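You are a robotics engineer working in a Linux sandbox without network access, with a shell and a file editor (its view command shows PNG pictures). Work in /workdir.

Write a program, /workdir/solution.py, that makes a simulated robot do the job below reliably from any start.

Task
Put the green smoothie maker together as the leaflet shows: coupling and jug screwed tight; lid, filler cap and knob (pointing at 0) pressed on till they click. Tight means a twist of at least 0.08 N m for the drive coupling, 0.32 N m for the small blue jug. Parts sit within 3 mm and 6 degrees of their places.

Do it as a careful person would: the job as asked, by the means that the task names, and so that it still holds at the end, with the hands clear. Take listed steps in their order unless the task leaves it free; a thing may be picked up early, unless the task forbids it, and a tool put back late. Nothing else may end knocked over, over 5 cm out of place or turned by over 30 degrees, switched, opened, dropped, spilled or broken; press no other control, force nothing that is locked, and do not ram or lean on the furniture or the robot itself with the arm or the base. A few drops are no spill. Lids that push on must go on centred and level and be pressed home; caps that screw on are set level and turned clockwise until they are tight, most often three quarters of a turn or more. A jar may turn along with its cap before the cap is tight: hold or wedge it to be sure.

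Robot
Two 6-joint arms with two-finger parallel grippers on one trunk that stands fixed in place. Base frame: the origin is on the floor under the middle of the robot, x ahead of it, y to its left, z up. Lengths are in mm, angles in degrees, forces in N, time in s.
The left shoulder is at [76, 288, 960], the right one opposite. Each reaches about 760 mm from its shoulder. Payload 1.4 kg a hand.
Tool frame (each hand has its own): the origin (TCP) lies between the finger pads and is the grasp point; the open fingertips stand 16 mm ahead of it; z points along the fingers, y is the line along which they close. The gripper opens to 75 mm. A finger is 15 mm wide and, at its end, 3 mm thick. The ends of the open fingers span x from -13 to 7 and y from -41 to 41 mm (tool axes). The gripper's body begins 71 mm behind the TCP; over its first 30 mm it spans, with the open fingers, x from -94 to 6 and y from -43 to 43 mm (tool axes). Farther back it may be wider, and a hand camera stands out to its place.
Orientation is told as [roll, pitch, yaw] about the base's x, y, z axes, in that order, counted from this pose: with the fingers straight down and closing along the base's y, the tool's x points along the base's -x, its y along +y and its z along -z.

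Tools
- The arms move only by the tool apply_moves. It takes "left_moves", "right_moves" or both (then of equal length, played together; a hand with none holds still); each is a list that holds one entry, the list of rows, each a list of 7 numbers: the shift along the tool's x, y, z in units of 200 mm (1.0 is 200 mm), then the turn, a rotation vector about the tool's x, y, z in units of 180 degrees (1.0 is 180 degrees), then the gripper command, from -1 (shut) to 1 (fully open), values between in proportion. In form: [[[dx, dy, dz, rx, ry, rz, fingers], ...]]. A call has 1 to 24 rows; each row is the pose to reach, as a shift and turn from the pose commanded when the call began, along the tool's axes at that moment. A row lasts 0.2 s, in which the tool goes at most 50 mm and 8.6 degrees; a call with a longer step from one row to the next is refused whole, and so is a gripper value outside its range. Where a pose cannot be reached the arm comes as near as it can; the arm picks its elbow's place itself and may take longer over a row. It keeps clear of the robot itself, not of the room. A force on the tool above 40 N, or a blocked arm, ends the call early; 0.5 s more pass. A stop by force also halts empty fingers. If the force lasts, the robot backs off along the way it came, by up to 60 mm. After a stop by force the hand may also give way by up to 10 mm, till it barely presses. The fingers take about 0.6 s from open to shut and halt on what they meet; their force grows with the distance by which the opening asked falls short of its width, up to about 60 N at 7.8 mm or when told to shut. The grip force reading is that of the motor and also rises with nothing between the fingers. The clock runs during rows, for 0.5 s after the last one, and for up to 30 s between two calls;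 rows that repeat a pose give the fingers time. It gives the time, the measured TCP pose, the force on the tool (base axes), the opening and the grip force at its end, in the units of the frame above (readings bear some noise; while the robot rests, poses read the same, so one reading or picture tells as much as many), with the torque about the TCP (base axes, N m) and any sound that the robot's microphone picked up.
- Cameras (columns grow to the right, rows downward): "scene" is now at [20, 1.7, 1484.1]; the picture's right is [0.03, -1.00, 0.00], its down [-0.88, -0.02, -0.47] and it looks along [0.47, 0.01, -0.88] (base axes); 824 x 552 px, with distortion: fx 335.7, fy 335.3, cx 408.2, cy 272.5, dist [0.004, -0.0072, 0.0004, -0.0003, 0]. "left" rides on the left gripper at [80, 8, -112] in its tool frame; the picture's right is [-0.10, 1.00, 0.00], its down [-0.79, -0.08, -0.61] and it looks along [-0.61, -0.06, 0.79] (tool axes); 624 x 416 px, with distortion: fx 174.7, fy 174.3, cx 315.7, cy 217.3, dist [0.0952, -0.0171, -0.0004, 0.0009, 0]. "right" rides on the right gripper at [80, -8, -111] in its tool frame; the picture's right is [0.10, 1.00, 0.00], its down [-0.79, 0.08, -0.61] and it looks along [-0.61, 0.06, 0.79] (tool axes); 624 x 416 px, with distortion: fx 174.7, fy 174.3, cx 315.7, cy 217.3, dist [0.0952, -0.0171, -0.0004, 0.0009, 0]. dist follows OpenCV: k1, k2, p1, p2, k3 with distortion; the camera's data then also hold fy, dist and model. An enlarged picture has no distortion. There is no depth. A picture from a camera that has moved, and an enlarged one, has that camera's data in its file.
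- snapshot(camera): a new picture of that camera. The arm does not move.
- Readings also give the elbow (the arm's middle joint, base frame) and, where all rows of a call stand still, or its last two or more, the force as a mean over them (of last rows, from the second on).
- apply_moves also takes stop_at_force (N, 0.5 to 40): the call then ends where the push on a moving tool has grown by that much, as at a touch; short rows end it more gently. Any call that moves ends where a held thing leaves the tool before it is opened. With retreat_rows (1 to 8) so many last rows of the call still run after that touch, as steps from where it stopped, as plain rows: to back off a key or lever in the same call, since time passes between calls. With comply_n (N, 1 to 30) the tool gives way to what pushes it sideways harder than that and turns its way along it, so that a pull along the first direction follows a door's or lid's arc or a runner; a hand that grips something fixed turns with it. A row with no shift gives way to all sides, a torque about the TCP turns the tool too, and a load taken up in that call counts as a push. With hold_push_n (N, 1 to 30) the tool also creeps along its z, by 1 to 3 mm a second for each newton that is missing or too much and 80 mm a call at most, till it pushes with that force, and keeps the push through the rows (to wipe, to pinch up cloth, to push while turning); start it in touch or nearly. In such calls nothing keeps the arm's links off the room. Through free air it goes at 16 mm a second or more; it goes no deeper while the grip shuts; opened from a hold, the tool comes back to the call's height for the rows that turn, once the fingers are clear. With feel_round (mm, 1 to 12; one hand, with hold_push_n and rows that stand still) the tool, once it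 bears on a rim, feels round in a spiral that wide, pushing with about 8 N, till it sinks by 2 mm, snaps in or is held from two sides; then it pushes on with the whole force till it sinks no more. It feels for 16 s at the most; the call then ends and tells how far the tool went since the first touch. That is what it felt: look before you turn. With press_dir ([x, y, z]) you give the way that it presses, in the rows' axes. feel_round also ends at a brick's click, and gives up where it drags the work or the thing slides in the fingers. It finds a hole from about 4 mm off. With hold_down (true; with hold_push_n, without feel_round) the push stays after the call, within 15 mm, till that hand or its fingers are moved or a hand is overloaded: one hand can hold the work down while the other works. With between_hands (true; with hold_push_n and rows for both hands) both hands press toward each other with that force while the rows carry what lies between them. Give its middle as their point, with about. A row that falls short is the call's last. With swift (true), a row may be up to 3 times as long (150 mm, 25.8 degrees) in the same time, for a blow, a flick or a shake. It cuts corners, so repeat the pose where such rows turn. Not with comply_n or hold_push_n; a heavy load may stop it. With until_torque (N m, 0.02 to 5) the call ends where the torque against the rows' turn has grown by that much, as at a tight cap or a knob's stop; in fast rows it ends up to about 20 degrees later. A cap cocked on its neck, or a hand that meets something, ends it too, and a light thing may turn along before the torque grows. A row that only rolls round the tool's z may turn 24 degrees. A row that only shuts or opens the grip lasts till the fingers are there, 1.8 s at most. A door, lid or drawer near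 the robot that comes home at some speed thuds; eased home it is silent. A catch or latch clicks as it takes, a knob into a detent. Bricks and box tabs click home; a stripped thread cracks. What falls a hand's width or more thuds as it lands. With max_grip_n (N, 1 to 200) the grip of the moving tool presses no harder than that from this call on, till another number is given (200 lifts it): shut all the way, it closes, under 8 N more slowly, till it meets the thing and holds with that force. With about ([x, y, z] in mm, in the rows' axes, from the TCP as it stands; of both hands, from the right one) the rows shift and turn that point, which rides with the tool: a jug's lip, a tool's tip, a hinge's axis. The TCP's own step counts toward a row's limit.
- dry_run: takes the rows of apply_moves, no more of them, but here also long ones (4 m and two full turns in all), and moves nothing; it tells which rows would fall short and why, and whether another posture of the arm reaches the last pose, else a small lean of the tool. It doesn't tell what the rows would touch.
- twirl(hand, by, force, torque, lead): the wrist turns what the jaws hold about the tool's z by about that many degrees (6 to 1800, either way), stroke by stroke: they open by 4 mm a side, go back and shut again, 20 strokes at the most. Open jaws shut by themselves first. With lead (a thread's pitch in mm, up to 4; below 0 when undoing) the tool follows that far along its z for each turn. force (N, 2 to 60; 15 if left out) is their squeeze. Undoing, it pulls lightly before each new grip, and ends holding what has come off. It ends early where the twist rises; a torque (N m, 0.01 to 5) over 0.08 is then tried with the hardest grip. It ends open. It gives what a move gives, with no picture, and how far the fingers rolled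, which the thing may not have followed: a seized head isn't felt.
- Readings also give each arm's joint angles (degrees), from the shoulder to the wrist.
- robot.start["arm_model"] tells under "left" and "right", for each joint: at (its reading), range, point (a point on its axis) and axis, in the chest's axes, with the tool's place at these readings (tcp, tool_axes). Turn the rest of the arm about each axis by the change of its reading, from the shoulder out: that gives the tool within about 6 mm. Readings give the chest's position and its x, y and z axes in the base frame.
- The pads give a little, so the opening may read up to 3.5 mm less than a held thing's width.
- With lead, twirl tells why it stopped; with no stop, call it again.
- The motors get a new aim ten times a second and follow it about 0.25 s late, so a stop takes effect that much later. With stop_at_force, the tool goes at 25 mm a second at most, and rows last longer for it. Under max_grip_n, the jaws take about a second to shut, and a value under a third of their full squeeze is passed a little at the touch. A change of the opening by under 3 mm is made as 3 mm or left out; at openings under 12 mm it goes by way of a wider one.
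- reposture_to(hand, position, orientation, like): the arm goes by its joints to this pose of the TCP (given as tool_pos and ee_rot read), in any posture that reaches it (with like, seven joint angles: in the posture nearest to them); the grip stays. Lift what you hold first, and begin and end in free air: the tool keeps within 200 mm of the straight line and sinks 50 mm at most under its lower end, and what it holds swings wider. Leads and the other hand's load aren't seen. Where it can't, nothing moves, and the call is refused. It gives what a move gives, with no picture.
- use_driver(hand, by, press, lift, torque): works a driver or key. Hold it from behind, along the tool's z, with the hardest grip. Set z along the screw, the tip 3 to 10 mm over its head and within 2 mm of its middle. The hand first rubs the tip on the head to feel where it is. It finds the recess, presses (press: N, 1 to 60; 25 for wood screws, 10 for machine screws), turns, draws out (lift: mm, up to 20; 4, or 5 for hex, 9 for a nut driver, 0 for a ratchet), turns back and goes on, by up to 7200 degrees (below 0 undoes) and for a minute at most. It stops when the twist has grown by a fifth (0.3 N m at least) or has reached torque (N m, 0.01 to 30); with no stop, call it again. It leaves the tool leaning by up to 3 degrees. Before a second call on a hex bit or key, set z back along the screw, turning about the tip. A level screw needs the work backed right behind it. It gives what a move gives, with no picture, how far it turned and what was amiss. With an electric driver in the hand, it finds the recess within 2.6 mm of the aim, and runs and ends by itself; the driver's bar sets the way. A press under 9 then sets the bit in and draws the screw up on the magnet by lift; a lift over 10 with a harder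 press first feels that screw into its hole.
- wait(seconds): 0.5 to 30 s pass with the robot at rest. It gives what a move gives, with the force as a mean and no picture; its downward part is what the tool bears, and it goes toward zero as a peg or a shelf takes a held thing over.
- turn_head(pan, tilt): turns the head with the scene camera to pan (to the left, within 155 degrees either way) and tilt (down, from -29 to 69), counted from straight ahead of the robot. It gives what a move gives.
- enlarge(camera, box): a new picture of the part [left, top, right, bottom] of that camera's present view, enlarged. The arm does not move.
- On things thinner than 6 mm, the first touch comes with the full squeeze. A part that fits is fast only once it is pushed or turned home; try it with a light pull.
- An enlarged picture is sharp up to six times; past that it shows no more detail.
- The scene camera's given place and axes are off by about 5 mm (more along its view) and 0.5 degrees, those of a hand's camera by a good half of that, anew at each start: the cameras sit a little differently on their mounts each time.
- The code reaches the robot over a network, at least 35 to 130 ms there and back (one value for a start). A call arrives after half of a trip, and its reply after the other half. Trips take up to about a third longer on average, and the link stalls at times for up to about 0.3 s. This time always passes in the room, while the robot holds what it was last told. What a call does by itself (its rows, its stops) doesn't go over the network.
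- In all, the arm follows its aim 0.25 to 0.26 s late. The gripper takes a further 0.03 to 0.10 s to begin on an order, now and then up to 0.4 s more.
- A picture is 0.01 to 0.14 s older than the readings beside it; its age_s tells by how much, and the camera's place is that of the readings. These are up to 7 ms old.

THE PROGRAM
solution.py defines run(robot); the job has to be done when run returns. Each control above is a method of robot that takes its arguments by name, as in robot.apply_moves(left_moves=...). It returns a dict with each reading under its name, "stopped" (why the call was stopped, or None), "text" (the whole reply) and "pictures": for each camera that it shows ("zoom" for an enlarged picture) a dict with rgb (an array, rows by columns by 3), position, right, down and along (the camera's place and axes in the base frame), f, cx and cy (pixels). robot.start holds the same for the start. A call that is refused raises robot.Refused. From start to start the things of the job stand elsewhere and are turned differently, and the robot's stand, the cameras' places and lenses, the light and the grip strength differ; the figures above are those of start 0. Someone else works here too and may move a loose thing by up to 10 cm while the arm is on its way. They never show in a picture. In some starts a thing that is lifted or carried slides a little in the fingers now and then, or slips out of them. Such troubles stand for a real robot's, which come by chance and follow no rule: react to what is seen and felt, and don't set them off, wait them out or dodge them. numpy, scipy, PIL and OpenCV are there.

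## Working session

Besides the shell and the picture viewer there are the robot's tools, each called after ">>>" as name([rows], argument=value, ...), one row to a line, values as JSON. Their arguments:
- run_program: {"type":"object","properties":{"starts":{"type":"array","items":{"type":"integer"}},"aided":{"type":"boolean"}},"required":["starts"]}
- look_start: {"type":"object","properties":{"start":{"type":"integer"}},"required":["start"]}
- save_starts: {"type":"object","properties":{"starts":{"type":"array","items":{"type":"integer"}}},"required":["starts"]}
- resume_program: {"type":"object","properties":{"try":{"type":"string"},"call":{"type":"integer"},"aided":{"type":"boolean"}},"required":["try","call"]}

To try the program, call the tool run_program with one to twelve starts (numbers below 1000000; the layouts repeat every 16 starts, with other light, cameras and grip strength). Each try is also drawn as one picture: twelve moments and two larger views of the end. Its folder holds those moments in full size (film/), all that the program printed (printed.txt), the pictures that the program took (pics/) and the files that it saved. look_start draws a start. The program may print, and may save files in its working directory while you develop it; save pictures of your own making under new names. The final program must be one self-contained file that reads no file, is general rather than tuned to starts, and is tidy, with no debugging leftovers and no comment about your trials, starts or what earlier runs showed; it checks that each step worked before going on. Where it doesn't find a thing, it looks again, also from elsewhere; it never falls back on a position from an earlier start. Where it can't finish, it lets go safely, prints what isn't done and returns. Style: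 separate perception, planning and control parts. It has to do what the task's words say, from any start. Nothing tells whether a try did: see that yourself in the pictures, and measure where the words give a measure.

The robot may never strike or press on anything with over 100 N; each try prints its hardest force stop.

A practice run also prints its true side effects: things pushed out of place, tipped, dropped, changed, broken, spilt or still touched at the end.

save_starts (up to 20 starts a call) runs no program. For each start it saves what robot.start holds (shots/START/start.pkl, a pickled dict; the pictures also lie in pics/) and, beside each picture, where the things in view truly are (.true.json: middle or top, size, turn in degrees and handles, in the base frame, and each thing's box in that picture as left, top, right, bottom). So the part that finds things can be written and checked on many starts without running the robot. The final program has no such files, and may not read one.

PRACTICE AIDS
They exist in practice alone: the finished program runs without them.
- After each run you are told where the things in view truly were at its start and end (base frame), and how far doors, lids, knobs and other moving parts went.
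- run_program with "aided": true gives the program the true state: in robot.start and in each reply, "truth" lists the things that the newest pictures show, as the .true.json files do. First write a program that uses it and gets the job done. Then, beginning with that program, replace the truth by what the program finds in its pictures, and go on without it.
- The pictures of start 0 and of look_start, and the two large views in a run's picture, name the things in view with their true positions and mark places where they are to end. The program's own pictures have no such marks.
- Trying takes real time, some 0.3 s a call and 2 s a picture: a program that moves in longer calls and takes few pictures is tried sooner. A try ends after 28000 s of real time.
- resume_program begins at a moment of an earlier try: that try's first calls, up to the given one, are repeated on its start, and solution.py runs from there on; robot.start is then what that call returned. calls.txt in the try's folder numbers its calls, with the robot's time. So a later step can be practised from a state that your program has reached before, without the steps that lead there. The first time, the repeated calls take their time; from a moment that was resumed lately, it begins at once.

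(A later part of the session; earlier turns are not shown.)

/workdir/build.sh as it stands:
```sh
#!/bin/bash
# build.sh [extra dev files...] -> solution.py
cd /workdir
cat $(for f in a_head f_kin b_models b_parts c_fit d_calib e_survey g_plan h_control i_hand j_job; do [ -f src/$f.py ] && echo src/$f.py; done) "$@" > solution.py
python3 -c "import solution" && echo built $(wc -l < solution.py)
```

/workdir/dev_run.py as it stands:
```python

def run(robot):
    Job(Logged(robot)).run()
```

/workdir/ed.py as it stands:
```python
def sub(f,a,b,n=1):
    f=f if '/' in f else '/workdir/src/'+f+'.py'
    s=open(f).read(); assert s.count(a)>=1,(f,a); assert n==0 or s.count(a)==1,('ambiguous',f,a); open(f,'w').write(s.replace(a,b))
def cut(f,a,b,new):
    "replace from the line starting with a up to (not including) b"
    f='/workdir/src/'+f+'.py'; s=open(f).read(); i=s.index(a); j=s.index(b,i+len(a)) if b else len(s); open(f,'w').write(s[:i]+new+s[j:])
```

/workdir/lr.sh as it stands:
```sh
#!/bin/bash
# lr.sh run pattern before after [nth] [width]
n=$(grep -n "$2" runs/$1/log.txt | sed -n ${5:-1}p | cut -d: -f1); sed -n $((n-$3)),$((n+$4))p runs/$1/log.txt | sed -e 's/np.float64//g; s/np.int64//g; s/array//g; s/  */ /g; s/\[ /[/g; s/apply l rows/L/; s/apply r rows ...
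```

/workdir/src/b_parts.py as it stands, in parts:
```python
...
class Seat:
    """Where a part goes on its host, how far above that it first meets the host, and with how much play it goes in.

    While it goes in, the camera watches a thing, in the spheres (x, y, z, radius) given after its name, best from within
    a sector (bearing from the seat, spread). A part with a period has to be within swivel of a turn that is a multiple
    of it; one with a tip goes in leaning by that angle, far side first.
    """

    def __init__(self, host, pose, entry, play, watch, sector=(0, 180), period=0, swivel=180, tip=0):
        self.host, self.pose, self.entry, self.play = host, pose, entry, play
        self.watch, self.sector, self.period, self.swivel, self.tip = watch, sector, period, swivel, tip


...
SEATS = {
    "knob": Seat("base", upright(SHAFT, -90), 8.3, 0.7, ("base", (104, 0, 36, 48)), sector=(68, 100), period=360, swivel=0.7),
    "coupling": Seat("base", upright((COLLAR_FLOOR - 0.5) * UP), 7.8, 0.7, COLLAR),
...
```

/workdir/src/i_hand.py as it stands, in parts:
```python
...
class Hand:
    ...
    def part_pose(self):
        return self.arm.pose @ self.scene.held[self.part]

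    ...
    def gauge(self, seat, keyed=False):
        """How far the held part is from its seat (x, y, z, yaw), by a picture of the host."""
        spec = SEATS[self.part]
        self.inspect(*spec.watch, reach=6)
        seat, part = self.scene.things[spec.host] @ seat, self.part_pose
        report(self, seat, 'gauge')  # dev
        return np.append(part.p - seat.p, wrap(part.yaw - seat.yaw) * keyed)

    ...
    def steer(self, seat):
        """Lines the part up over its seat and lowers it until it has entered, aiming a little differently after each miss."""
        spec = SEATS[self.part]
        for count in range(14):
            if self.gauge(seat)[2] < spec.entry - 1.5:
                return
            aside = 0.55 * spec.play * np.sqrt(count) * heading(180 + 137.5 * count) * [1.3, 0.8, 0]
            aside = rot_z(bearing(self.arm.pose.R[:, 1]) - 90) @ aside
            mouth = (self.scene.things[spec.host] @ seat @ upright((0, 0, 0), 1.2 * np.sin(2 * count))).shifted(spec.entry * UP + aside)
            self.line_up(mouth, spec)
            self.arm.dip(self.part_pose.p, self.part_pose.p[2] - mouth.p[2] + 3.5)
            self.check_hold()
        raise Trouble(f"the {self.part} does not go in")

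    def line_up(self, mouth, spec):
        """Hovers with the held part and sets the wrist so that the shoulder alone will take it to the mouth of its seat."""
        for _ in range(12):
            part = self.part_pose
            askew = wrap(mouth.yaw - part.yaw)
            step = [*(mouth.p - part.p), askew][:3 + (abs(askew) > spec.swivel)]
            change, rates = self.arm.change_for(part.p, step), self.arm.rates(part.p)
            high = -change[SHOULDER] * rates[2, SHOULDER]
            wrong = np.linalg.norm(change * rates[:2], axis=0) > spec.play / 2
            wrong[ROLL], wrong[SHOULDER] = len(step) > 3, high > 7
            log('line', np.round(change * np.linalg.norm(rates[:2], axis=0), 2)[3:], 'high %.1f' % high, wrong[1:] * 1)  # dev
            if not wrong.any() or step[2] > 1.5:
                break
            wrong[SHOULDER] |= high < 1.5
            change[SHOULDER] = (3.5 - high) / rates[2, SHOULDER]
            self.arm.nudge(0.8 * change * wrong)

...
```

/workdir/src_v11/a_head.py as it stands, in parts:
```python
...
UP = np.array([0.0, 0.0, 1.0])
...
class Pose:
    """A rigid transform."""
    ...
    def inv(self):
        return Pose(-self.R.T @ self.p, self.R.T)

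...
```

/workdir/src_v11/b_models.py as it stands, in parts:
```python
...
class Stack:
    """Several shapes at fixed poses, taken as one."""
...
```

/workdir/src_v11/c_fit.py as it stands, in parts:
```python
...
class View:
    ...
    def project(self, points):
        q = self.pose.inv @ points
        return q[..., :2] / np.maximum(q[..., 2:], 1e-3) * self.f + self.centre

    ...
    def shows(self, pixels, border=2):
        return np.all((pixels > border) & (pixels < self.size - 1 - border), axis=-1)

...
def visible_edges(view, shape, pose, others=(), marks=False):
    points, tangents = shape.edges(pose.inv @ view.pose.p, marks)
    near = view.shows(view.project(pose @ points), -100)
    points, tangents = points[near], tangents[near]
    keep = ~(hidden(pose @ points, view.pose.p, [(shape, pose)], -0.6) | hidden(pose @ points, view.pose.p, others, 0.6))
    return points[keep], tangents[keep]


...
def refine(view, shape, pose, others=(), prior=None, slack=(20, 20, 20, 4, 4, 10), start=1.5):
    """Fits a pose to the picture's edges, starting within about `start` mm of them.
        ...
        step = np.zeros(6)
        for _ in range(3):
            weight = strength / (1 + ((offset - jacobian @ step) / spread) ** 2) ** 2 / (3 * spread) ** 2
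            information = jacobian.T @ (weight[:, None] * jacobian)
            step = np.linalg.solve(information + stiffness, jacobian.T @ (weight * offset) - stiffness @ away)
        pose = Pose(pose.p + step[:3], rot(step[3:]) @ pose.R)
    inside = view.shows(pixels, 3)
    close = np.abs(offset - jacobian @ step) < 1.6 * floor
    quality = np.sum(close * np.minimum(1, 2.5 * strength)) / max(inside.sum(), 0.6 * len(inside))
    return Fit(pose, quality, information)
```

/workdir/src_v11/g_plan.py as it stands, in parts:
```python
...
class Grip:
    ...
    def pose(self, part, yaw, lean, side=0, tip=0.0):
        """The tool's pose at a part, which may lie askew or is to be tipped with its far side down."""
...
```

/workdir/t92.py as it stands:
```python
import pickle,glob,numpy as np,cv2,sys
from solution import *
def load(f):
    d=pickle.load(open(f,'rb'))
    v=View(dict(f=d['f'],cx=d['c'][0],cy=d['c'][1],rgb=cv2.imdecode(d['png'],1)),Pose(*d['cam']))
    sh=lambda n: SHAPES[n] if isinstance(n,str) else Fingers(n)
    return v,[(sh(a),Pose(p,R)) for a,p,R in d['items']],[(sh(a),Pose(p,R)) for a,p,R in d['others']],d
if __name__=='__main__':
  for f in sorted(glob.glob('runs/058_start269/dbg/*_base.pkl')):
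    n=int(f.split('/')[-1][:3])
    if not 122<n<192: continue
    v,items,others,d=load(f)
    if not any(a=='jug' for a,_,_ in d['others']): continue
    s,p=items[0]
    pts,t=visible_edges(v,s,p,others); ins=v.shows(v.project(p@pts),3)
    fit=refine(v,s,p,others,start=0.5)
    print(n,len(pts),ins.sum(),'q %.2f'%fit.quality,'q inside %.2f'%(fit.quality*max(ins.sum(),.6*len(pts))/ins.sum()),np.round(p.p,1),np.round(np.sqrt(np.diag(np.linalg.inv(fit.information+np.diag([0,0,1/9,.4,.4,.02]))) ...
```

```bash
cd /workdir && cat > t93.py <<'EOF'
from t92 import *
for run in ('058_start269','058_start264','056_start237','056_start232','058_start266'):
  print(run)
  for f in sorted(glob.glob('runs/%s/dbg/*_base.pkl'%run)):
    n=int(f.split('/')[-1][:3])
    v,items,others,d=load(f)
    names=[a for a,_,_ in d['others']]
    if 'jug' not in names: continue
    s,p=items[0]
    O=dict(zip(names,others))
    st=Stack([(s,Pose())]+[(O[k][0],Pose([0,0,{'foot':92.4,'ring':111.8}[k]],(p.inv@O[k][1]).R)) for k in ('foot',)])
    rest=[o for k,o in O.items() if k not in ('foot',)]
    out=[]
    for sh,ot in ((s,others),(st,rest)):
        pts,t=visible_edges(v,sh,p,ot); ins=v.shows(v.project(p@pts),3)
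        fit=refine(v,sh,p,ot,start=1.0,slack=(7,7,3,1.5,1.5,8))
        out.append('%d %d q %.2f %s %s'%(len(pts),ins.sum(),fit.quality,np.round(fit.pose@(110*UP),1),np.round(np.sqrt(np.diag(np.linalg.inv(fit.information+np.diag([0,0,1/9,.4,.4,.02]))))[:3],1)))
    print(n,' | '.join(out))
EOF
python3 t93.py; sed -n 1,174p src/e_survey.py | grep -n "quality\|sure" 
```

```text
058_start269
118 232 104 q 0.67 [523.2   4.7 851. ] [1.8 1.1 0.8] | 576 365 q 0.55 [522.9   4.9 851. ] [0.7 0.9 0.5]
120 221 83 q 0.55 [523.8   4.5 850.7] [2.  1.9 0.9] | 505 296 q 0.65 [523.6   6.4 850.2] [0.9 1.3 0.6]
121 240 89 q 0.52 [523.5   5.1 850.5] [2.1 2.  0.9] | 521 292 q 0.67 [523.3   6.8 850. ] [0.9 1.5 0.7]
130 182 65 q 0.52 [523.    5.3 850.5] [2.2 2.3 1.1] | 448 254 q 0.66 [522.7   6.8 850.4] [0.9 1.5 0.6]
131 244 96 q 0.40 [523.    5.3 850.5] [2.2 2.2 1.1] | 513 288 q 0.58 [522.5   6.5 850.7] [1.  1.5 0.6]
143 180 65 q 0.54 [522.7   5.  851. ] [2.2 2.2 1.1] | 446 255 q 0.69 [522.6   6.7 850.5] [0.9 1.6 0.6]
144 157 63 q 0.60 [522.8   5.  850.8] [2.2 2.4 1.1] | 425 252 q 0.73 [522.7   6.6 850.2] [1.  1.7 0.6]
146 238 95 q 0.55 [523.2   5.4 850. ] [1.8 2.1 0.8] | 518 304 q 0.72 [523.1   6.9 849.9] [0.7 1.2 0.5]
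147 265 127 q 0.73 [524.4   9.7 843.3] [0.5 1.3 1.7] | 551 319 q 0.60 [524.1   9.  843.7] [0.5 0.9 0.8]
149 179 71 q 0.56 [526.6  13.2 837.1] [2.3 2.3 1.7] | 508 291 q 0.48 [526.3  13.2 835.9] [0.9 1.8 0.7]
150 193 67 q 0.51 [526.   11.3 841.5] [2.2 2.3 1.8] | 521 284 q 0.49 [525.8  11.7 841.4] [0.9 1.7 0.8]
159 194 70 q 0.51 [522.9   5.1 850.8] [2.1 2.2 1. ] | 460 262 q 0.66 [522.5   6.5 850.9] [0.9 1.5 0.6]
160 202 70 q 0.51 [522.8   5.2 850.6] [2.2 2.3 1.1] | 470 263 q 0.63 [522.3   6.5 850.8] [1.  1.5 0.6]
169 165 74 q 0.67 [525.8  13.1 838.3] [2.2 2.3 1.9] | 401 224 q 0.56 [525.8  13.4 837. ] [0.9 1.8 0.7]
171 226 118 q 0.64 [523.3   8.  846.6] [1.4 1.6 0.7] | 520 373 q 0.52 [523.1   7.5 848.4] [0.5 0.9 0.5]
172 264 150 q 0.66 [522.4   5.  850.8] [1.4 1.3 0.5] | 526 370 q 0.54 [522.5   5.6 851.1] [0.5 0.9 0.4]
174 236 116 q 0.75 [522.3   4.5 850. ] [1.3 1.3 0.5] | 512 363 q 0.62 [522.6   5.2 851.3] [0.6 0.7 0.3]
058_start264
99 189 117 q 0.86 [513.9  -4.8 850.9] [1.6 1.8 0.6] | 569 431 q 0.80 [514.   -4.7 851.1] [0.5 0.6 0.4]
101 224 123 q 0.84 [513.8  -5.3 850.7] [1.4 1.7 0.5] | 528 404 q 0.83 [513.8  -5.3 851. ] [0.5 0.5 0.3]
103 235 140 q 0.85 [513.5  -5.5 850.5] [1.2 1.4 0.5] | 539 430 q 0.74 [513.4  -5.5 850.5] [0.5 0.6 0.3]
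056_start237
122 136 86 q 0.72 [519.2   8.7 851.3] [2.3 1.9 0.9] | 517 350 q 0.70 [519.2   8.8 851.5] [1.  0.8 0.5]
124 140 80 q 0.87 [519.3   8.4 850.8] [2.  1.9 0.6] | 443 319 q 0.72 [519.2   8.5 851. ] [0.7 0.6 0.3]
126 151 88 q 0.88 [519.    8.3 850.3] [1.8 1.9 0.6] | 461 339 q 0.60 [519.3   8.9 850.5] [0.7 0.6 0.4]
128 181 107 q 0.93 [518.8   8.3 850.5] [1.5 1.7 0.5] | 496 386 q 0.63 [519.6   9.  850.9] [0.7 0.6 0.4]
056_start232
97 136 91 q 0.76 [519.7  -4.9 850.6] [2.5 1.9 0.9] | 523 348 q 0.66 [520.1  -4.4 850.2] [1.2 1.  0.6]
99 122 72 q 0.82 [519.4  -5.2 850. ] [2.4 2.  0.7] | 444 314 q 0.69 [519.8  -4.6 849.7] [0.8 0.8 0.4]
101 156 86 q 0.77 [519.8  -5.  850. ] [1.8 1.9 0.6] | 486 362 q 0.66 [519.8  -4.7 850.6] [0.7 0.6 0.4]
058_start266
111 344 300 q 0.84 [466.5   4.4 850.5] [0.5 0.7 0.6] | 697 653 q 0.76 [466.1   4.3 851.8] [0.4 0.5 0.4]
113 334 267 q 0.91 [465.9   3.8 849.5] [0.5 0.6 0.5] | 656 589 q 0.72 [465.8   3.9 849.7] [0.5 0.5 0.4]
115 335 275 q 0.91 [465.6   3.6 849.6] [0.4 0.6 0.5] | 660 600 q 0.63 [465.6   3.6 849.7] [0.4 0.5 0.4]
67:    if name == "base" and fit.quality < 0.85:
69:        fit = max(fit, *(locate(view, shape, [way], 15, slack=slack, sweep=15) for way in ways), key=lambda fit: fit.quality)
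70:    for side in (-1, 1) if name == "jug" and fit.quality < 0.6 else ():
73:        fit = lying if lying.quality > max(fit.quality, 0.62) else fit
75:    return fit.quality * (coloured or fit.quality > 0.7 and (name == "base" or fit.pose.toppled)), fit.pose
88:        quality, pose = verify(close, name, shape, place)
89:        show(close, [(shape, pose)], 'find%s %.2f' % (name, quality), flip=False)  # dev
90:        log('find', name, place[:2], fp(pose), 'q %.2f' % quality, 'true', eye.robot.tinfo(name))  # dev
91:        if quality > best[0] and not taken(pose.p):
92:            best = (quality, pose)
```

```bash
cd /workdir && cp -r src src_v12 && cat > /tmp/e.py <<'EOF'
from ed import *
sub('c_fit',"/ max(inside.sum(), 0.6 * len(inside))","/ max(inside.sum(), min(0.6 * len(inside), 70))")
sub('b_parts','''    a sector (bearing from the seat, spread). A part with a period has to be within swivel of a turn that is a multiple
    of it; one with a tip goes in leaning by that angle, far side first.
''','''    a sector (bearing from the seat, spread). It has surely entered once it is lower than that by the depth. A part with a
    period has to be within swivel of a turn that is a multiple of it; one with a tip goes in leaning so, far side first.
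''')
sub('b_parts','''sector=(0, 180), period=0, swivel=180, tip=0):
        self.host, self.pose, self.entry, self.play = host, pose, entry, play
''','''sector=(0, 180), depth=1.5, period=0, swivel=180, tip=0):
        self.host, self.pose, self.entry, self.play, self.depth = host, pose, entry, play, depth
''')
sub('b_parts','''("base", (104, 0, 36, 48)), sector=(68, 100), period=360, swivel=0.7),''','''("base", (104, 0, 36, 48)), (68, 100), 3.0, period=360, swivel=0.7),''')
sub('i_hand',"self.gauge(seat)[2] < spec.entry - 1.5:","self.gauge(seat)[2] < spec.entry - spec.depth:")
sub('i_hand',"self.part_pose.p[2] - mouth.p[2] + 3.5)","self.part_pose.p[2] - mouth.p[2] + spec.depth + 2)")
sub('i_hand',"if not wrong.any() or step[2] > 1.5:","if not wrong.any() or step[2] > spec.depth:")
EOF
python3 /tmp/e.py && ./build.sh harness.py dev_run.py && python3 t92.py | head -5; grep -n "TROUBLE" runs/058_start26[023]/log.txt runs/058_start259/log.txt; ./lr.sh 058_start262 "TROUBLE knob" 12 8 1 200;  ./lr.sh 058_start260 "TROUBLE coupling" 22 8 1 200
```

```text
built 2460
130 182 65 q 0.81 q inside 1.37 [523.8   5.5 740.5] [2.1 2.3 1.1]
131 244 96 q 0.61 q inside 0.93 [524.7   6.  740.5] [2.2 2.2 1.1]
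143 180 65 q 0.83 q inside 1.38 [523.6   5.3 741. ] [2.1 2.2 1.1]
144 157 63 q 0.87 q inside 1.30 [524.1   5.6 740.8] [2.2 2.4 1.1]
146 238 95 q 0.81 q inside 1.22 [523.8   5.4 740.1] [1.8 2.1 0.8]
runs/058_start260/log.txt:593:TROUBLE coupling the fingers do not get down to the coupling
runs/058_start262/log.txt:25:TROUBLE knob the base is not where it was
runs/058_start263/log.txt:36:TROUBLE knob the base is not where it was
runs/058_start259/log.txt:70:TROUBLE knob the knob is not where it was
find coupling [428. 174.] [427.4 172.2 743.9] yaw 0.1 tilt 0.3 q 0.90 true coupling [433. 180. 744.] yaw -90.0 tilt 0
find knob [410. 327.] [418.2 328. 742.8] yaw -178.8 tilt 0.1 q 0.96 true knob [423. 336. 744.] yaw -179.0 tilt 0
 #17 t19.5 L 23 p[480.4 22. 939. ] F[-2.5 2.1 -0.7] w75.0/0 
look base [540.1 -2.5 732.3] yaw -164.5 tilt 2.4 q 0.96 moved [-2. 10.7 -7.7] true base [546.1 -6.2 740. ] yaw -164.0 tilt 0
cal [-0.1 -0.3 -0.3 -1.4 0.9 0.8 -0. -0. 0. -0.2] [547.1 -6.6 740. ] yaw -164.8 tilt 0.0 [0.1]
 #20 t23.0 L 11 p[446.4 59.6 952.2] F[-3.1 1.9 -1.5] w75.0/0 
look base [543.7 -6.7 739.6] yaw -165.0 tilt 0.4 q 0.96 moved [-3.4 -0.1 -0.4] true base [546.1 -6.2 740. ] yaw -164.0 tilt 0
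cal [-0.2 -0.3 1.3 -3.1 1.4 0.1 -0. -0.1 0. 0. ] [549.2 -6. 740. ] yaw -164.1 tilt 0.0 [0.9 0.9]
 #22 t26.3 L 12 p[503. -8.1 917. ] F[-1.5 2.2 0.1] w75.0/0 
look base [547.9 -5.9 736.4] yaw -163.3 tilt 2.7 q 0.29 moved [-1.3 0.1 -3.6] true base [499.1 -23.2 740. ] yaw -164.0 tilt 0
 #24 t32.1 L 22 p[535.9 39.6 915. ] F[2.6 -1.3 1.1] w75.0/0 
look base [546. -3.6 738.5] yaw -163.0 tilt 1.6 q 0.24 moved [-3.2 2.5 -1.5] true base [461.8 -36. 740. ] yaw -162.0 tilt 0
TROUBLE knob the base is not where it was
 #26 t38.5 L 24 p[297.8 412.5 997.7] F[2.7 0.1 0.7] w75.0/0 
 #27 t39.7 L 3 p[230.3 425.2 1000.7] F[1.5 -0.2 0.5] w75.0/0 
 #28 t40.5 repos {'hand': 'left', 'position': [230.3, 425.2, 1000.7], 'orientation': [-2.2, 0.8, 0.3], 'like': [-31.3, -3.4, 0.0, 103.4, 81.9, 88.6, -31.0]} l rows 0 p[230.8 424.9 1000.7] F[-0.5 0. -0
 #29 t41.2 repos {'hand': 'right', 'position': [228.9, -429.4, 1002.6], 'orientation': [-0.9, -0.1, 0.1], 'like': [-30.8, -5.3, 0.0, 104.5, 80.3, 90.7, -31.0]} r rows 0 p[227.9 -429.4 1002.2] F[-0.4 -
 #30 t42.3 turn_ {'pan': 0, 'tilt': 57} 
find base [549.2 -6. ] [458.1 -42.8 735.8] yaw 177.2 tilt 0.4 q 0.85 true base [461.8 -36. 740. ] yaw -162.0 tilt 0
find jug [495.5 -342.4] [495.4 -342.3 740.1] yaw -89.2 tilt 0.2 q 0.84 true jug [498. -333.5 744. ] yaw -90.0 tilt 0
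find lid [403.2 -227.6] [403.2 -227.6 742.2] yaw 0.0 tilt 0.3 q 0.90 true lid [408. -221. 744.] yaw -90.0 tilt 0
turn 23 hand -21.6 T 0.23 3 [2.8 -1.7 -0.7] 5. -84. 832.] yaw -93.0 tilt 0 base 178
 #402 t462.4 L 2 p[531.3 -76.6 843. ] F[-0.2 -1.8 1.6] w26.6/56 
 #403 t463.6 L 3 p[531.2 -76.6 843. ] F[0.9 -2. 1.6] w26.6/57 
turn 26 hand -23.6 T 0.40 4 [3.2 -1.8 -0.8] 5. -84. 832.] yaw -93.0 tilt 0 base 178
 #404 t464.4 L 1 p[529.9 -78.8 843.6] F[0.4 0.8 -0.3] w26.6/57 
 #405 t465.4 L 1 p[531.1 -79.4 845.7] F[-0.4 1.1 0.1] w45.8/0 
 #406 t466.6 L 3 p[530.1 -78.3 865.2] F[-0.2 0.6 -0.1] w45.8/0 
stroke plan coupling ((76.39403300519746), ((0), (45), 0))
 #407 t469.9 L 11 p[524.9 -78.9 879.6] F[0.5 -0.6 1. ] w45.8/0 
look base [528.2 -85.3 740. ] yaw 178.5 tilt 0.1 q 0.98 moved [1.1 0.6 -0.7] true base [525.5 -84.2 740. ] yaw 178.0 tilt 0
 #409 t471.0 L 1 p[526.4 -74.6 862.8] F[-1.4 0. 0.4] w45.8/0 
look base [527.6 -85.6 740. ] yaw 178.6 tilt 0.1 q 0.88 moved [-0.6 -0.2 -0. ] true base [525.5 -84.2 740. ] yaw 178.0 tilt 0
 #411 t472.5 L 3 p[527. -76.1 852.6] F[-1.3 2. 0.1] w45.8/0 
 #412 t473.4 L 1 p[526.3 -77.5 847.6] F[-3.6 2.7 -0.4] w45.8/0 
 #413 t474.2 L 1 p[526.5 -76.6 847.5] F[0.7 0.1 0.6] w45.8/0 
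 #414 t475.0 L 1 p[526.2 -77.6 841.9] F[-2.7 1.7 0.9] w45.8/0 
 #415 t475.8 L 1 p[526.5 -76.6 843. ] F[1.8 -2.2 -0.1] w45.8/0 
 #416 t476.6 L 1 p[526.4 -76.8 842.8] F[1.8 -0.5 0. ] w45.8/0 
 #417 t477.4 L 1 p[528.9 -79.1 850.9] F[-2.5 2.9 -0.4] w45.8/0 
 #418 t478.3 L 1 p[525.5 -77.7 843.2] F[1. -1.2 -0.3] w45.8/0 
 #419 t479.3 L 1 p[528.4 -79.8 851.3] F[1.8 -2.4 -0.1] w45.8/0 
reach coupling [3.1 -2.5 7.2]
TROUBLE coupling the fingers do not get down to the coupling
 #420 t484.7 L 24 p[426.8 346. 967.8] F[1. -0.4 -0.3] w45.8/0 
 #421 t486.9 L 8 p[233.2 418. 1000.3] F[0.8 0. 0.8] w45.8/0 
 #422 t487.8 repos {'hand': 'left', 'position': [233.2, 418.0, 1000.3], 'orientation': [-2.4, 2.3, 0.2], 'like': [-29.2, -2.5, 0.0, 102.9, 82.7, 89.0, -29.0]} l rows 0 p[233.4 418.3 1000.4] F[-0.1 -0.
 #423 t488.6 repos {'hand': 'right', 'position': [227.2, -427.2, 999.7], 'orientation': [0.0, -0.2, -0.7], 'like': [-31.2, -5.5, 0.0, 105.3, 80.0, 89.9, -30.5]} r rows 0 p[224.8 -425.7 999.9] F[-0.9 0
 #424 t489.7 turn_ {'pan': 0, 'tilt': 57} 
find base [527.6 -85.6] [536.1 -81.6 738.5] yaw 179.2 tilt 0.2 q 0.93 true base [525.5 -83.6 740. ] yaw 179.0 tilt 0
find jug [614.9 -444.3] [614.9 -444.3 741.6] yaw -83.4 tilt 0.3 q 0.87 true jug [599.1 -444.6 744. ] yaw -85.0 tilt 0
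find lid [511.7 -338.4] [511.7 -338.4 743.1] yaw 0.0 tilt 0.2 q 0.95 true lid [499. -340. 744.] yaw -85.0 tilt 0
```

>>> run_program(starts=[269,271,285,280,287,273,267,268,270,275,281,288], aided=true)

```text
start 269: the program ran to its end; ended at 967 s after 863 calls; force stops 0; side effects: none; picture: runs/059_start269/film.png
truly, at the start (base frame, mm): green motor base middle [584.0, 47.0, 792.0], turned -86.0 degrees; jug foot middle [568.0, 349.0, 760.0], turned -73.0 degrees; sealing ring middle [562.0, 229.0, 754.0], turned -93.0 degrees; speed knob middle [432.0, 347.0, 753.0], turned 133.0 degrees; drive coupling middle [467.0, 234.0, 750.0], turned -93.0 degrees; small blue jug middle [609.0, -277.0, 819.0], turned 86.0 degrees; small black lid middle [528.0, -137.0, 759.0], turned -94.0 degrees; yellow filler cap middle [493.0, -298.0, 758.0], turned -94.0 degrees; baking tray middle [525.0, 291.0, 746.0], turned -93.0 degrees; baking tray middle [568.0, -217.0, 746.0], turned -94.0 degrees
truly, at the end (base frame, mm): green motor base middle [485.0, 4.0, 792.0], turned -91.0 degrees; jug foot middle [520.0, 3.0, 848.0], turned -91.0 degrees; sealing ring middle [519.0, 3.0, 854.0], turned -110.0 degrees; speed knob middle [426.0, 4.0, 783.0], turned -88.0 degrees; drive coupling middle [520.0, 3.0, 838.0], turned -112.0 degrees; small blue jug middle [520.0, 24.0, 931.0], turned -92.0 degrees; small black lid middle [520.0, 3.0, 1011.0], turned -73.0 degrees; yellow filler cap middle [520.0, 3.0, 1032.0], turned -59.0 degrees; baking tray middle [525.0, 291.0, 746.0], turned -93.0 degrees
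knob: the base is not where it was
The smoothie maker is put together.

start 271: the program ran to its end; ended at 877 s after 769 calls; force stops 0; side effects: none; picture: runs/059_start271/film.png
truly, at the start (base frame, mm): green motor base middle [418.0, -31.0, 792.0], turned -59.0 degrees; jug foot middle [290.0, 300.0, 760.0], turned 148.0 degrees; sealing ring middle [352.0, 182.0, 754.0], turned -45.0 degrees; speed knob middle [231.0, 175.0, 753.0], turned -96.0 degrees; drive coupling middle [285.0, 115.0, 750.0], turned -45.0 degrees; small blue jug middle [765.0, -201.0, 819.0], turned 116.0 degrees; small black lid middle [625.0, -121.0, 759.0], turned -64.0 degrees; yellow filler cap middle [675.0, -278.0, 758.0], turned -64.0 degrees; baking tray middle [281.0, 197.0, 746.0], turned -45.0 degrees; leaflet middle [525.0, 404.0, 873.0], turned -45.0 degrees
truly, at the end (base frame, mm): green motor base middle [417.0, -32.0, 792.0], turned -60.0 degrees; jug foot middle [448.0, -13.0, 848.0], turned 120.0 degrees; sealing ring middle [447.0, -14.0, 854.0], turned -110.0 degrees; speed knob middle [367.0, -61.0, 783.0], turned -59.0 degrees; drive coupling middle [448.0, -14.0, 838.0], turned -46.0 degrees; small blue jug middle [436.0, 5.0, 931.0], turned -57.0 degrees; small black lid middle [448.0, -13.0, 1011.0], turned -44.0 degrees; yellow filler cap middle [448.0, -13.0, 1033.0], turned -28.0 degrees; leaflet middle [525.0, 404.0, 873.0], turned -45.0 degrees; baking tray middle [282.0, 196.0, 746.0], turned -45.0 degrees
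The smoothie maker is put together.

start 285: the program ran to its end; ended at 941 s after 777 calls; force stops 0; side effects: none; picture: runs/059_start285/film.png
truly, at the start (base frame, mm): green motor base middle [584.0, 47.0, 792.0], turned -86.0 degrees; jug foot middle [568.0, 349.0, 760.0], turned -73.0 degrees; sealing ring middle [562.0, 229.0, 754.0], turned -93.0 degrees; speed knob middle [432.0, 347.0, 753.0], turned 133.0 degrees; drive coupling middle [467.0, 234.0, 750.0], turned -93.0 degrees; small blue jug middle [609.0, -277.0, 819.0], turned 86.0 degrees; small black lid middle [528.0, -137.0, 759.0], turned -94.0 degrees; yellow filler cap middle [493.0, -298.0, 758.0], turned -94.0 degrees; baking tray middle [568.0, -217.0, 746.0], turned -94.0 degrees; baking tray middle [525.0, 291.0, 746.0], turned -93.0 degrees
truly, at the end (base frame, mm): green motor base middle [476.0, 2.0, 792.0], turned -90.0 degrees; jug foot middle [511.0, 3.0, 848.0], turned -90.0 degrees; sealing ring middle [512.0, 3.0, 854.0], turned -117.0 degrees; speed knob middle [418.0, 2.0, 783.0], turned -92.0 degrees; drive coupling middle [512.0, 2.0, 838.0], turned -107.0 degrees; small blue jug middle [512.0, 25.0, 931.0], turned -90.0 degrees; small black lid middle [511.0, 3.0, 1011.0], turned -79.0 degrees; yellow filler cap middle [511.0, 3.0, 1032.0], turned -46.0 degrees; baking tray middle [525.0, 291.0, 746.0], turned -93.0 degrees
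foot: the foot is not where it was
jug: stopped in row 1 (right hand): the held thing left the tool
The smoothie maker is put together.

start 280: the program ran to its end; ended at 855 s after 805 calls; force stops 0; side effects: none; picture: runs/059_start280/film.png
truly, at the start (base frame, mm): green motor base middle [542.0, 43.0, 792.0], turned -83.0 degrees; jug foot middle [578.0, 350.0, 760.0], turned -70.0 degrees; sealing ring middle [578.0, 230.0, 754.0], turned -90.0 degrees; speed knob middle [489.0, 318.0, 753.0], turned 73.0 degrees; drive coupling middle [483.0, 230.0, 750.0], turned -90.0 degrees; small blue jug middle [612.0, -314.0, 819.0], turned 82.0 degrees; small black lid middle [542.0, -168.0, 759.0], turned -98.0 degrees; yellow filler cap middle [494.0, -326.0, 758.0], turned -98.0 degrees; baking tray middle [575.0, -252.0, 746.0], turned -98.0 degrees; baking tray middle [538.0, 290.0, 746.0], turned -90.0 degrees
truly, at the end (base frame, mm): green motor base middle [470.0, -4.0, 792.0], turned -88.0 degrees; jug foot middle [505.0, -4.0, 848.0], turned -89.0 degrees; sealing ring middle [506.0, -4.0, 854.0], turned -125.0 degrees; speed knob middle [412.0, -6.0, 783.0], turned -87.0 degrees; drive coupling middle [506.0, -3.0, 838.0], turned -101.0 degrees; small blue jug middle [505.0, 17.0, 931.0], turned -89.0 degrees; small black lid middle [505.0, -4.0, 1011.0], turned -82.0 degrees; yellow filler cap middle [505.0, -4.0, 1032.0], turned -63.0 degrees; baking tray middle [538.0, 290.0, 746.0], turned -90.0 degrees
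knob: the knob and its seat are not both within reach
knob: the knob and its seat are not both within reach
foot: the foot is not where it was
The smoothie maker is put together.

start 287: the program ran to its end; ended at 974 s after 920 calls; force stops 0; side effects: none; picture: runs/059_start287/film.png
truly, at the start (base frame, mm): green motor base middle [418.0, -31.0, 792.0], turned -59.0 degrees; jug foot middle [290.0, 300.0, 760.0], turned 148.0 degrees; sealing ring middle [352.0, 182.0, 754.0], turned -45.0 degrees; speed knob middle [231.0, 175.0, 753.0], turned -96.0 degrees; drive coupling middle [285.0, 115.0, 750.0], turned -45.0 degrees; small blue jug middle [765.0, -201.0, 819.0], turned 116.0 degrees; small black lid middle [625.0, -121.0, 759.0], turned -64.0 degrees; yellow filler cap middle [675.0, -278.0, 758.0], turned -64.0 degrees; baking tray middle [281.0, 197.0, 746.0], turned -45.0 degrees; leaflet middle [525.0, 404.0, 873.0], turned -45.0 degrees
truly, at the end (base frame, mm): green motor base middle [416.0, -29.0, 792.0], turned -62.0 degrees; jug foot middle [447.0, -12.0, 848.0], turned 118.0 degrees; sealing ring middle [447.0, -12.0, 854.0], turned -112.0 degrees; speed knob middle [364.0, -56.0, 783.0], turned -61.0 degrees; drive coupling middle [447.0, -12.0, 838.0], turned -43.0 degrees; small blue jug middle [436.0, 7.0, 931.0], turned -61.0 degrees; small black lid middle [447.0, -12.0, 1011.0], turned -44.0 degrees; yellow filler cap middle [447.0, -12.0, 1032.0], turned -29.0 degrees; leaflet middle [525.0, 404.0, 873.0], turned -45.0 degrees; baking tray middle [282.0, 196.0, 746.0], turned -45.0 degrees
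knob: the knob does not go in
The smoothie maker is put together.

start 273: the program ran to its end; ended at 756 s after 650 calls; force stops 0; side effects: none; picture: runs/059_start273/film.png
truly, at the start (base frame, mm): green motor base middle [609.0, -7.0, 792.0], turned -86.0 degrees; jug foot middle [592.0, 282.0, 760.0], turned 75.0 degrees; sealing ring middle [575.0, 179.0, 754.0], turned -87.0 degrees; speed knob middle [454.0, 260.0, 753.0], turned -32.0 degrees; drive coupling middle [480.0, 173.0, 750.0], turned -87.0 degrees; small blue jug middle [614.0, -336.0, 819.0], turned 96.0 degrees; small black lid middle [510.0, -213.0, 759.0], turned -84.0 degrees; yellow filler cap middle [503.0, -378.0, 758.0], turned -84.0 degrees; baking tray middle [563.0, -285.0, 746.0], turned -84.0 degrees; baking tray middle [531.0, 236.0, 746.0], turned -87.0 degrees
truly, at the end (base frame, mm): green motor base middle [466.0, -4.0, 792.0], turned -90.0 degrees; jug foot middle [502.0, -5.0, 848.0], turned 90.0 degrees; sealing ring middle [501.0, -4.0, 854.0], turned -105.0 degrees; speed knob middle [407.0, -4.0, 783.0], turned -90.0 degrees; drive coupling middle [501.0, -4.0, 838.0], turned -95.0 degrees; small blue jug middle [502.0, 17.0, 931.0], turned -91.0 degrees; small black lid middle [502.0, -5.0, 1011.0], turned -59.0 degrees; yellow filler cap middle [502.0, -5.0, 1032.0], turned -39.0 degrees; baking tray middle [531.0, 236.0, 746.0], turned -87.0 degrees; baking tray middle [563.0, -285.0, 746.0], turned -84.0 degrees
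The smoothie maker is put together.

start 267: the program ran to its end; ended at 1266 s after 1002 calls; force stops 0; side effects: none; picture: runs/059_start267/film.png
truly, at the start (base frame, mm): green motor base middle [492.0, -121.0, 792.0], turned -82.0 degrees; jug foot middle [568.0, 185.0, 760.0], turned 5.0 degrees; sealing ring middle [560.0, 82.0, 754.0], turned -88.0 degrees; speed knob middle [431.0, 264.0, 753.0], turned 93.0 degrees; drive coupling middle [465.0, 79.0, 750.0], turned -88.0 degrees; small blue jug middle [552.0, -441.0, 819.0], turned 83.0 degrees; small black lid middle [478.0, -297.0, 759.0], turned -97.0 degrees; yellow filler cap middle [434.0, -456.0, 758.0], turned -97.0 degrees; baking tray middle [514.0, -380.0, 746.0], turned -97.0 degrees; baking tray middle [518.0, 141.0, 746.0], turned -88.0 degrees
truly, at the end (base frame, mm): green motor base middle [486.0, -81.0, 792.0], turned -81.0 degrees; jug foot middle [521.0, -76.0, 848.0], turned -82.0 degrees; sealing ring middle [522.0, -76.0, 854.0], turned -120.0 degrees; speed knob middle [428.0, -90.0, 783.0], turned -81.0 degrees; drive coupling middle [521.0, -76.0, 838.0], turned -102.0 degrees; small blue jug middle [518.0, -54.0, 931.0], turned -82.0 degrees; small black lid middle [521.0, -76.0, 1011.0], turned -74.0 degrees; yellow filler cap middle [521.0, -76.0, 1032.0], turned -47.0 degrees; baking tray middle [514.0, -380.0, 746.0], turned -97.0 degrees
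foot: stopped in row 1 (left hand): the held thing left the tool
foot: the foot is not where it was
jug: stopped in row 5 (right hand): the held thing left the tool
jug: the jug has slipped
right hand: stopped in row 11 (right hand): the held thing left the tool
jug: stopped in row 4 (right hand): the held thing left the tool
The smoothie maker is put together.

start 268: the program ran to its end; ended at 798 s after 679 calls; force stops 0; side effects: none; picture: runs/059_start268/film.png
truly, at the start (base frame, mm): green motor base middle [524.0, 15.0, 792.0], turned -92.0 degrees; jug foot middle [542.0, 353.0, 760.0], turned -120.0 degrees; sealing ring middle [525.0, 216.0, 754.0], turned -83.0 degrees; speed knob middle [421.0, 276.0, 753.0], turned 172.0 degrees; drive coupling middle [431.0, 204.0, 750.0], turned -83.0 degrees; small blue jug middle [561.0, -284.0, 819.0], turned 98.0 degrees; small black lid middle [453.0, -163.0, 759.0], turned -82.0 degrees; yellow filler cap middle [451.0, -328.0, 758.0], turned -82.0 degrees; baking tray middle [478.0, 270.0, 746.0], turned -83.0 degrees; baking tray middle [509.0, -234.0, 746.0], turned -82.0 degrees
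truly, at the end (base frame, mm): green motor base middle [430.0, 4.0, 792.0], turned -94.0 degrees; jug foot middle [464.0, 1.0, 848.0], turned -95.0 degrees; sealing ring middle [464.0, 2.0, 854.0], turned -113.0 degrees; speed knob middle [371.0, 9.0, 783.0], turned -93.0 degrees; drive coupling middle [465.0, 2.0, 838.0], turned -97.0 degrees; small blue jug middle [466.0, 23.0, 931.0], turned -95.0 degrees; small black lid middle [464.0, 1.0, 1011.0], turned -61.0 degrees; yellow filler cap middle [464.0, 1.0, 1032.0], turned -42.0 degrees; baking tray middle [478.0, 270.0, 746.0], turned -83.0 degrees; baking tray middle [509.0, -234.0, 746.0], turned -82.0 degrees
The smoothie maker is put together.

start 270: the program ran to its end; ended at 994 s after 931 calls; force stops 0; side effects: none; picture: runs/059_start270/film.png
truly, at the start (base frame, mm): green motor base middle [514.0, 22.0, 792.0], turned -86.0 degrees; jug foot middle [422.0, 321.0, 760.0], turned 85.0 degrees; sealing ring middle [513.0, 228.0, 754.0], turned -86.0 degrees; speed knob middle [637.0, 252.0, 749.0], turned 167.0 degrees; drive coupling middle [418.0, 222.0, 750.0], turned -86.0 degrees; small blue jug middle [553.0, -298.0, 819.0], turned 105.0 degrees; small black lid middle [431.0, -191.0, 759.0], turned -75.0 degrees; yellow filler cap middle [449.0, -355.0, 758.0], turned -75.0 degrees; baking tray middle [469.0, 286.0, 746.0], turned -86.0 degrees; baking tray middle [495.0, -255.0, 746.0], turned -75.0 degrees
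truly, at the end (base frame, mm): green motor base middle [416.0, 0.0, 792.0], turned -88.0 degrees; jug foot middle [451.0, 0.0, 848.0], turned 92.0 degrees; sealing ring middle [451.0, 1.0, 854.0], turned -119.0 degrees; speed knob middle [358.0, -2.0, 783.0], turned -88.0 degrees; small blue jug middle [451.0, 22.0, 931.0], turned -89.0 degrees; small black lid middle [451.0, 0.0, 1011.0], turned -55.0 degrees; yellow filler cap middle [451.0, 0.0, 1032.0], turned -30.0 degrees; baking tray middle [469.0, 285.0, 746.0], turned -86.0 degrees; baking tray middle [495.0, -255.0, 746.0], turned -75.0 degrees
knob: the knob does not go in
The smoothie maker is put together.

start 275: the program ran to its end; ended at 842 s after 716 calls; force stops 0; side effects: none; picture: runs/059_start275/film.png
truly, at the start (base frame, mm): green motor base middle [411.0, -28.0, 792.0], turned 132.0 degrees; jug foot middle [278.0, 299.0, 760.0], turned 128.0 degrees; sealing ring middle [355.0, 177.0, 754.0], turned -43.0 degrees; speed knob middle [220.0, 129.0, 753.0], turned -93.0 degrees; drive coupling middle [290.0, 108.0, 750.0], turned -43.0 degrees; small blue jug middle [730.0, -171.0, 819.0], turned 140.0 degrees; small black lid middle [569.0, -155.0, 759.0], turned -40.0 degrees; yellow filler cap middle [679.0, -278.0, 758.0], turned -40.0 degrees; baking tray middle [284.0, 190.0, 746.0], turned -43.0 degrees; leaflet middle [562.0, 325.0, 873.0], turned -47.0 degrees
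truly, at the end (base frame, mm): green motor base middle [411.0, -28.0, 792.0], turned 132.0 degrees; jug foot middle [383.0, -51.0, 848.0], turned 132.0 degrees; sealing ring middle [383.0, -51.0, 854.0], turned -130.0 degrees; speed knob middle [454.0, 11.0, 783.0], turned 133.0 degrees; drive coupling middle [384.0, -51.0, 838.0], turned -38.0 degrees; small blue jug middle [398.0, -66.0, 931.0], turned 133.0 degrees; small black lid middle [383.0, -51.0, 1011.0], turned -19.0 degrees; yellow filler cap middle [383.0, -51.0, 1033.0], turned -5.0 degrees; baking tray middle [284.0, 190.0, 746.0], turned -43.0 degrees; leaflet middle [562.0, 325.0, 873.0], turned -47.0 degrees
The smoothie maker is put together.

start 281: the program ran to its end; ended at 820 s after 710 calls; force stops 0; side effects: none; picture: runs/059_start281/film.png
truly, at the start (base frame, mm): green motor base middle [582.0, -69.0, 792.0], turned 95.0 degrees; jug foot middle [598.0, 254.0, 760.0], turned -40.0 degrees; sealing ring middle [552.0, 120.0, 754.0], turned -96.0 degrees; speed knob middle [455.0, 320.0, 753.0], turned -125.0 degrees; drive coupling middle [457.0, 130.0, 750.0], turned -96.0 degrees; small blue jug middle [617.0, -389.0, 819.0], turned 104.0 degrees; small black lid middle [497.0, -280.0, 759.0], turned -76.0 degrees; yellow filler cap middle [512.0, -444.0, 758.0], turned -76.0 degrees; baking tray middle [518.0, 184.0, 746.0], turned -96.0 degrees; baking tray middle [559.0, -345.0, 746.0], turned -76.0 degrees
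truly, at the end (base frame, mm): green motor base middle [445.0, -88.0, 792.0], turned 111.0 degrees; jug foot middle [412.0, -99.0, 848.0], turned -69.0 degrees; sealing ring middle [411.0, -100.0, 854.0], turned -130.0 degrees; speed knob middle [500.0, -67.0, 783.0], turned 111.0 degrees; drive coupling middle [412.0, -100.0, 838.0], turned -124.0 degrees; small blue jug middle [419.0, -120.0, 931.0], turned 109.0 degrees; small black lid middle [412.0, -99.0, 1011.0], turned -51.0 degrees; yellow filler cap middle [412.0, -99.0, 1032.0], turned -31.0 degrees; baking tray middle [559.0, -345.0, 746.0], turned -76.0 degrees
knob: the base is not where it was
The smoothie maker is put together.

start 288: the program ran to its end; ended at 823 s after 720 calls; force stops 0; side effects: none; picture: runs/059_start288/film.png
truly, at the start (base frame, mm): green motor base middle [425.0, -21.0, 792.0], turned -56.0 degrees; jug foot middle [306.0, 281.0, 760.0], turned 83.0 degrees; sealing ring middle [352.0, 182.0, 754.0], turned -45.0 degrees; speed knob middle [183.0, 162.0, 753.0], turned -115.0 degrees; drive coupling middle [285.0, 115.0, 750.0], turned -45.0 degrees; small blue jug middle [731.0, -208.0, 819.0], turned 144.0 degrees; small black lid middle [569.0, -201.0, 759.0], turned -36.0 degrees; yellow filler cap middle [685.0, -318.0, 758.0], turned -36.0 degrees; baking tray middle [281.0, 197.0, 746.0], turned -45.0 degrees; leaflet middle [632.0, 346.0, 873.0], turned -34.0 degrees
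truly, at the end (base frame, mm): green motor base middle [419.0, -14.0, 792.0], turned -67.0 degrees; jug foot middle [452.0, 0.0, 848.0], turned 113.0 degrees; sealing ring middle [452.0, 1.0, 854.0], turned -122.0 degrees; speed knob middle [365.0, -37.0, 783.0], turned -67.0 degrees; drive coupling middle [451.0, 0.0, 838.0], turned -57.0 degrees; small blue jug middle [443.0, 20.0, 931.0], turned -66.0 degrees; small black lid middle [452.0, 0.0, 1011.0], turned -12.0 degrees; yellow filler cap middle [452.0, 0.0, 1034.0], turned 4.0 degrees; baking tray middle [282.0, 196.0, 746.0], turned -45.0 degrees; leaflet middle [632.0, 346.0, 873.0], turned -34.0 degrees
knob: the knob is not where it was
The smoothie maker is put together.
```

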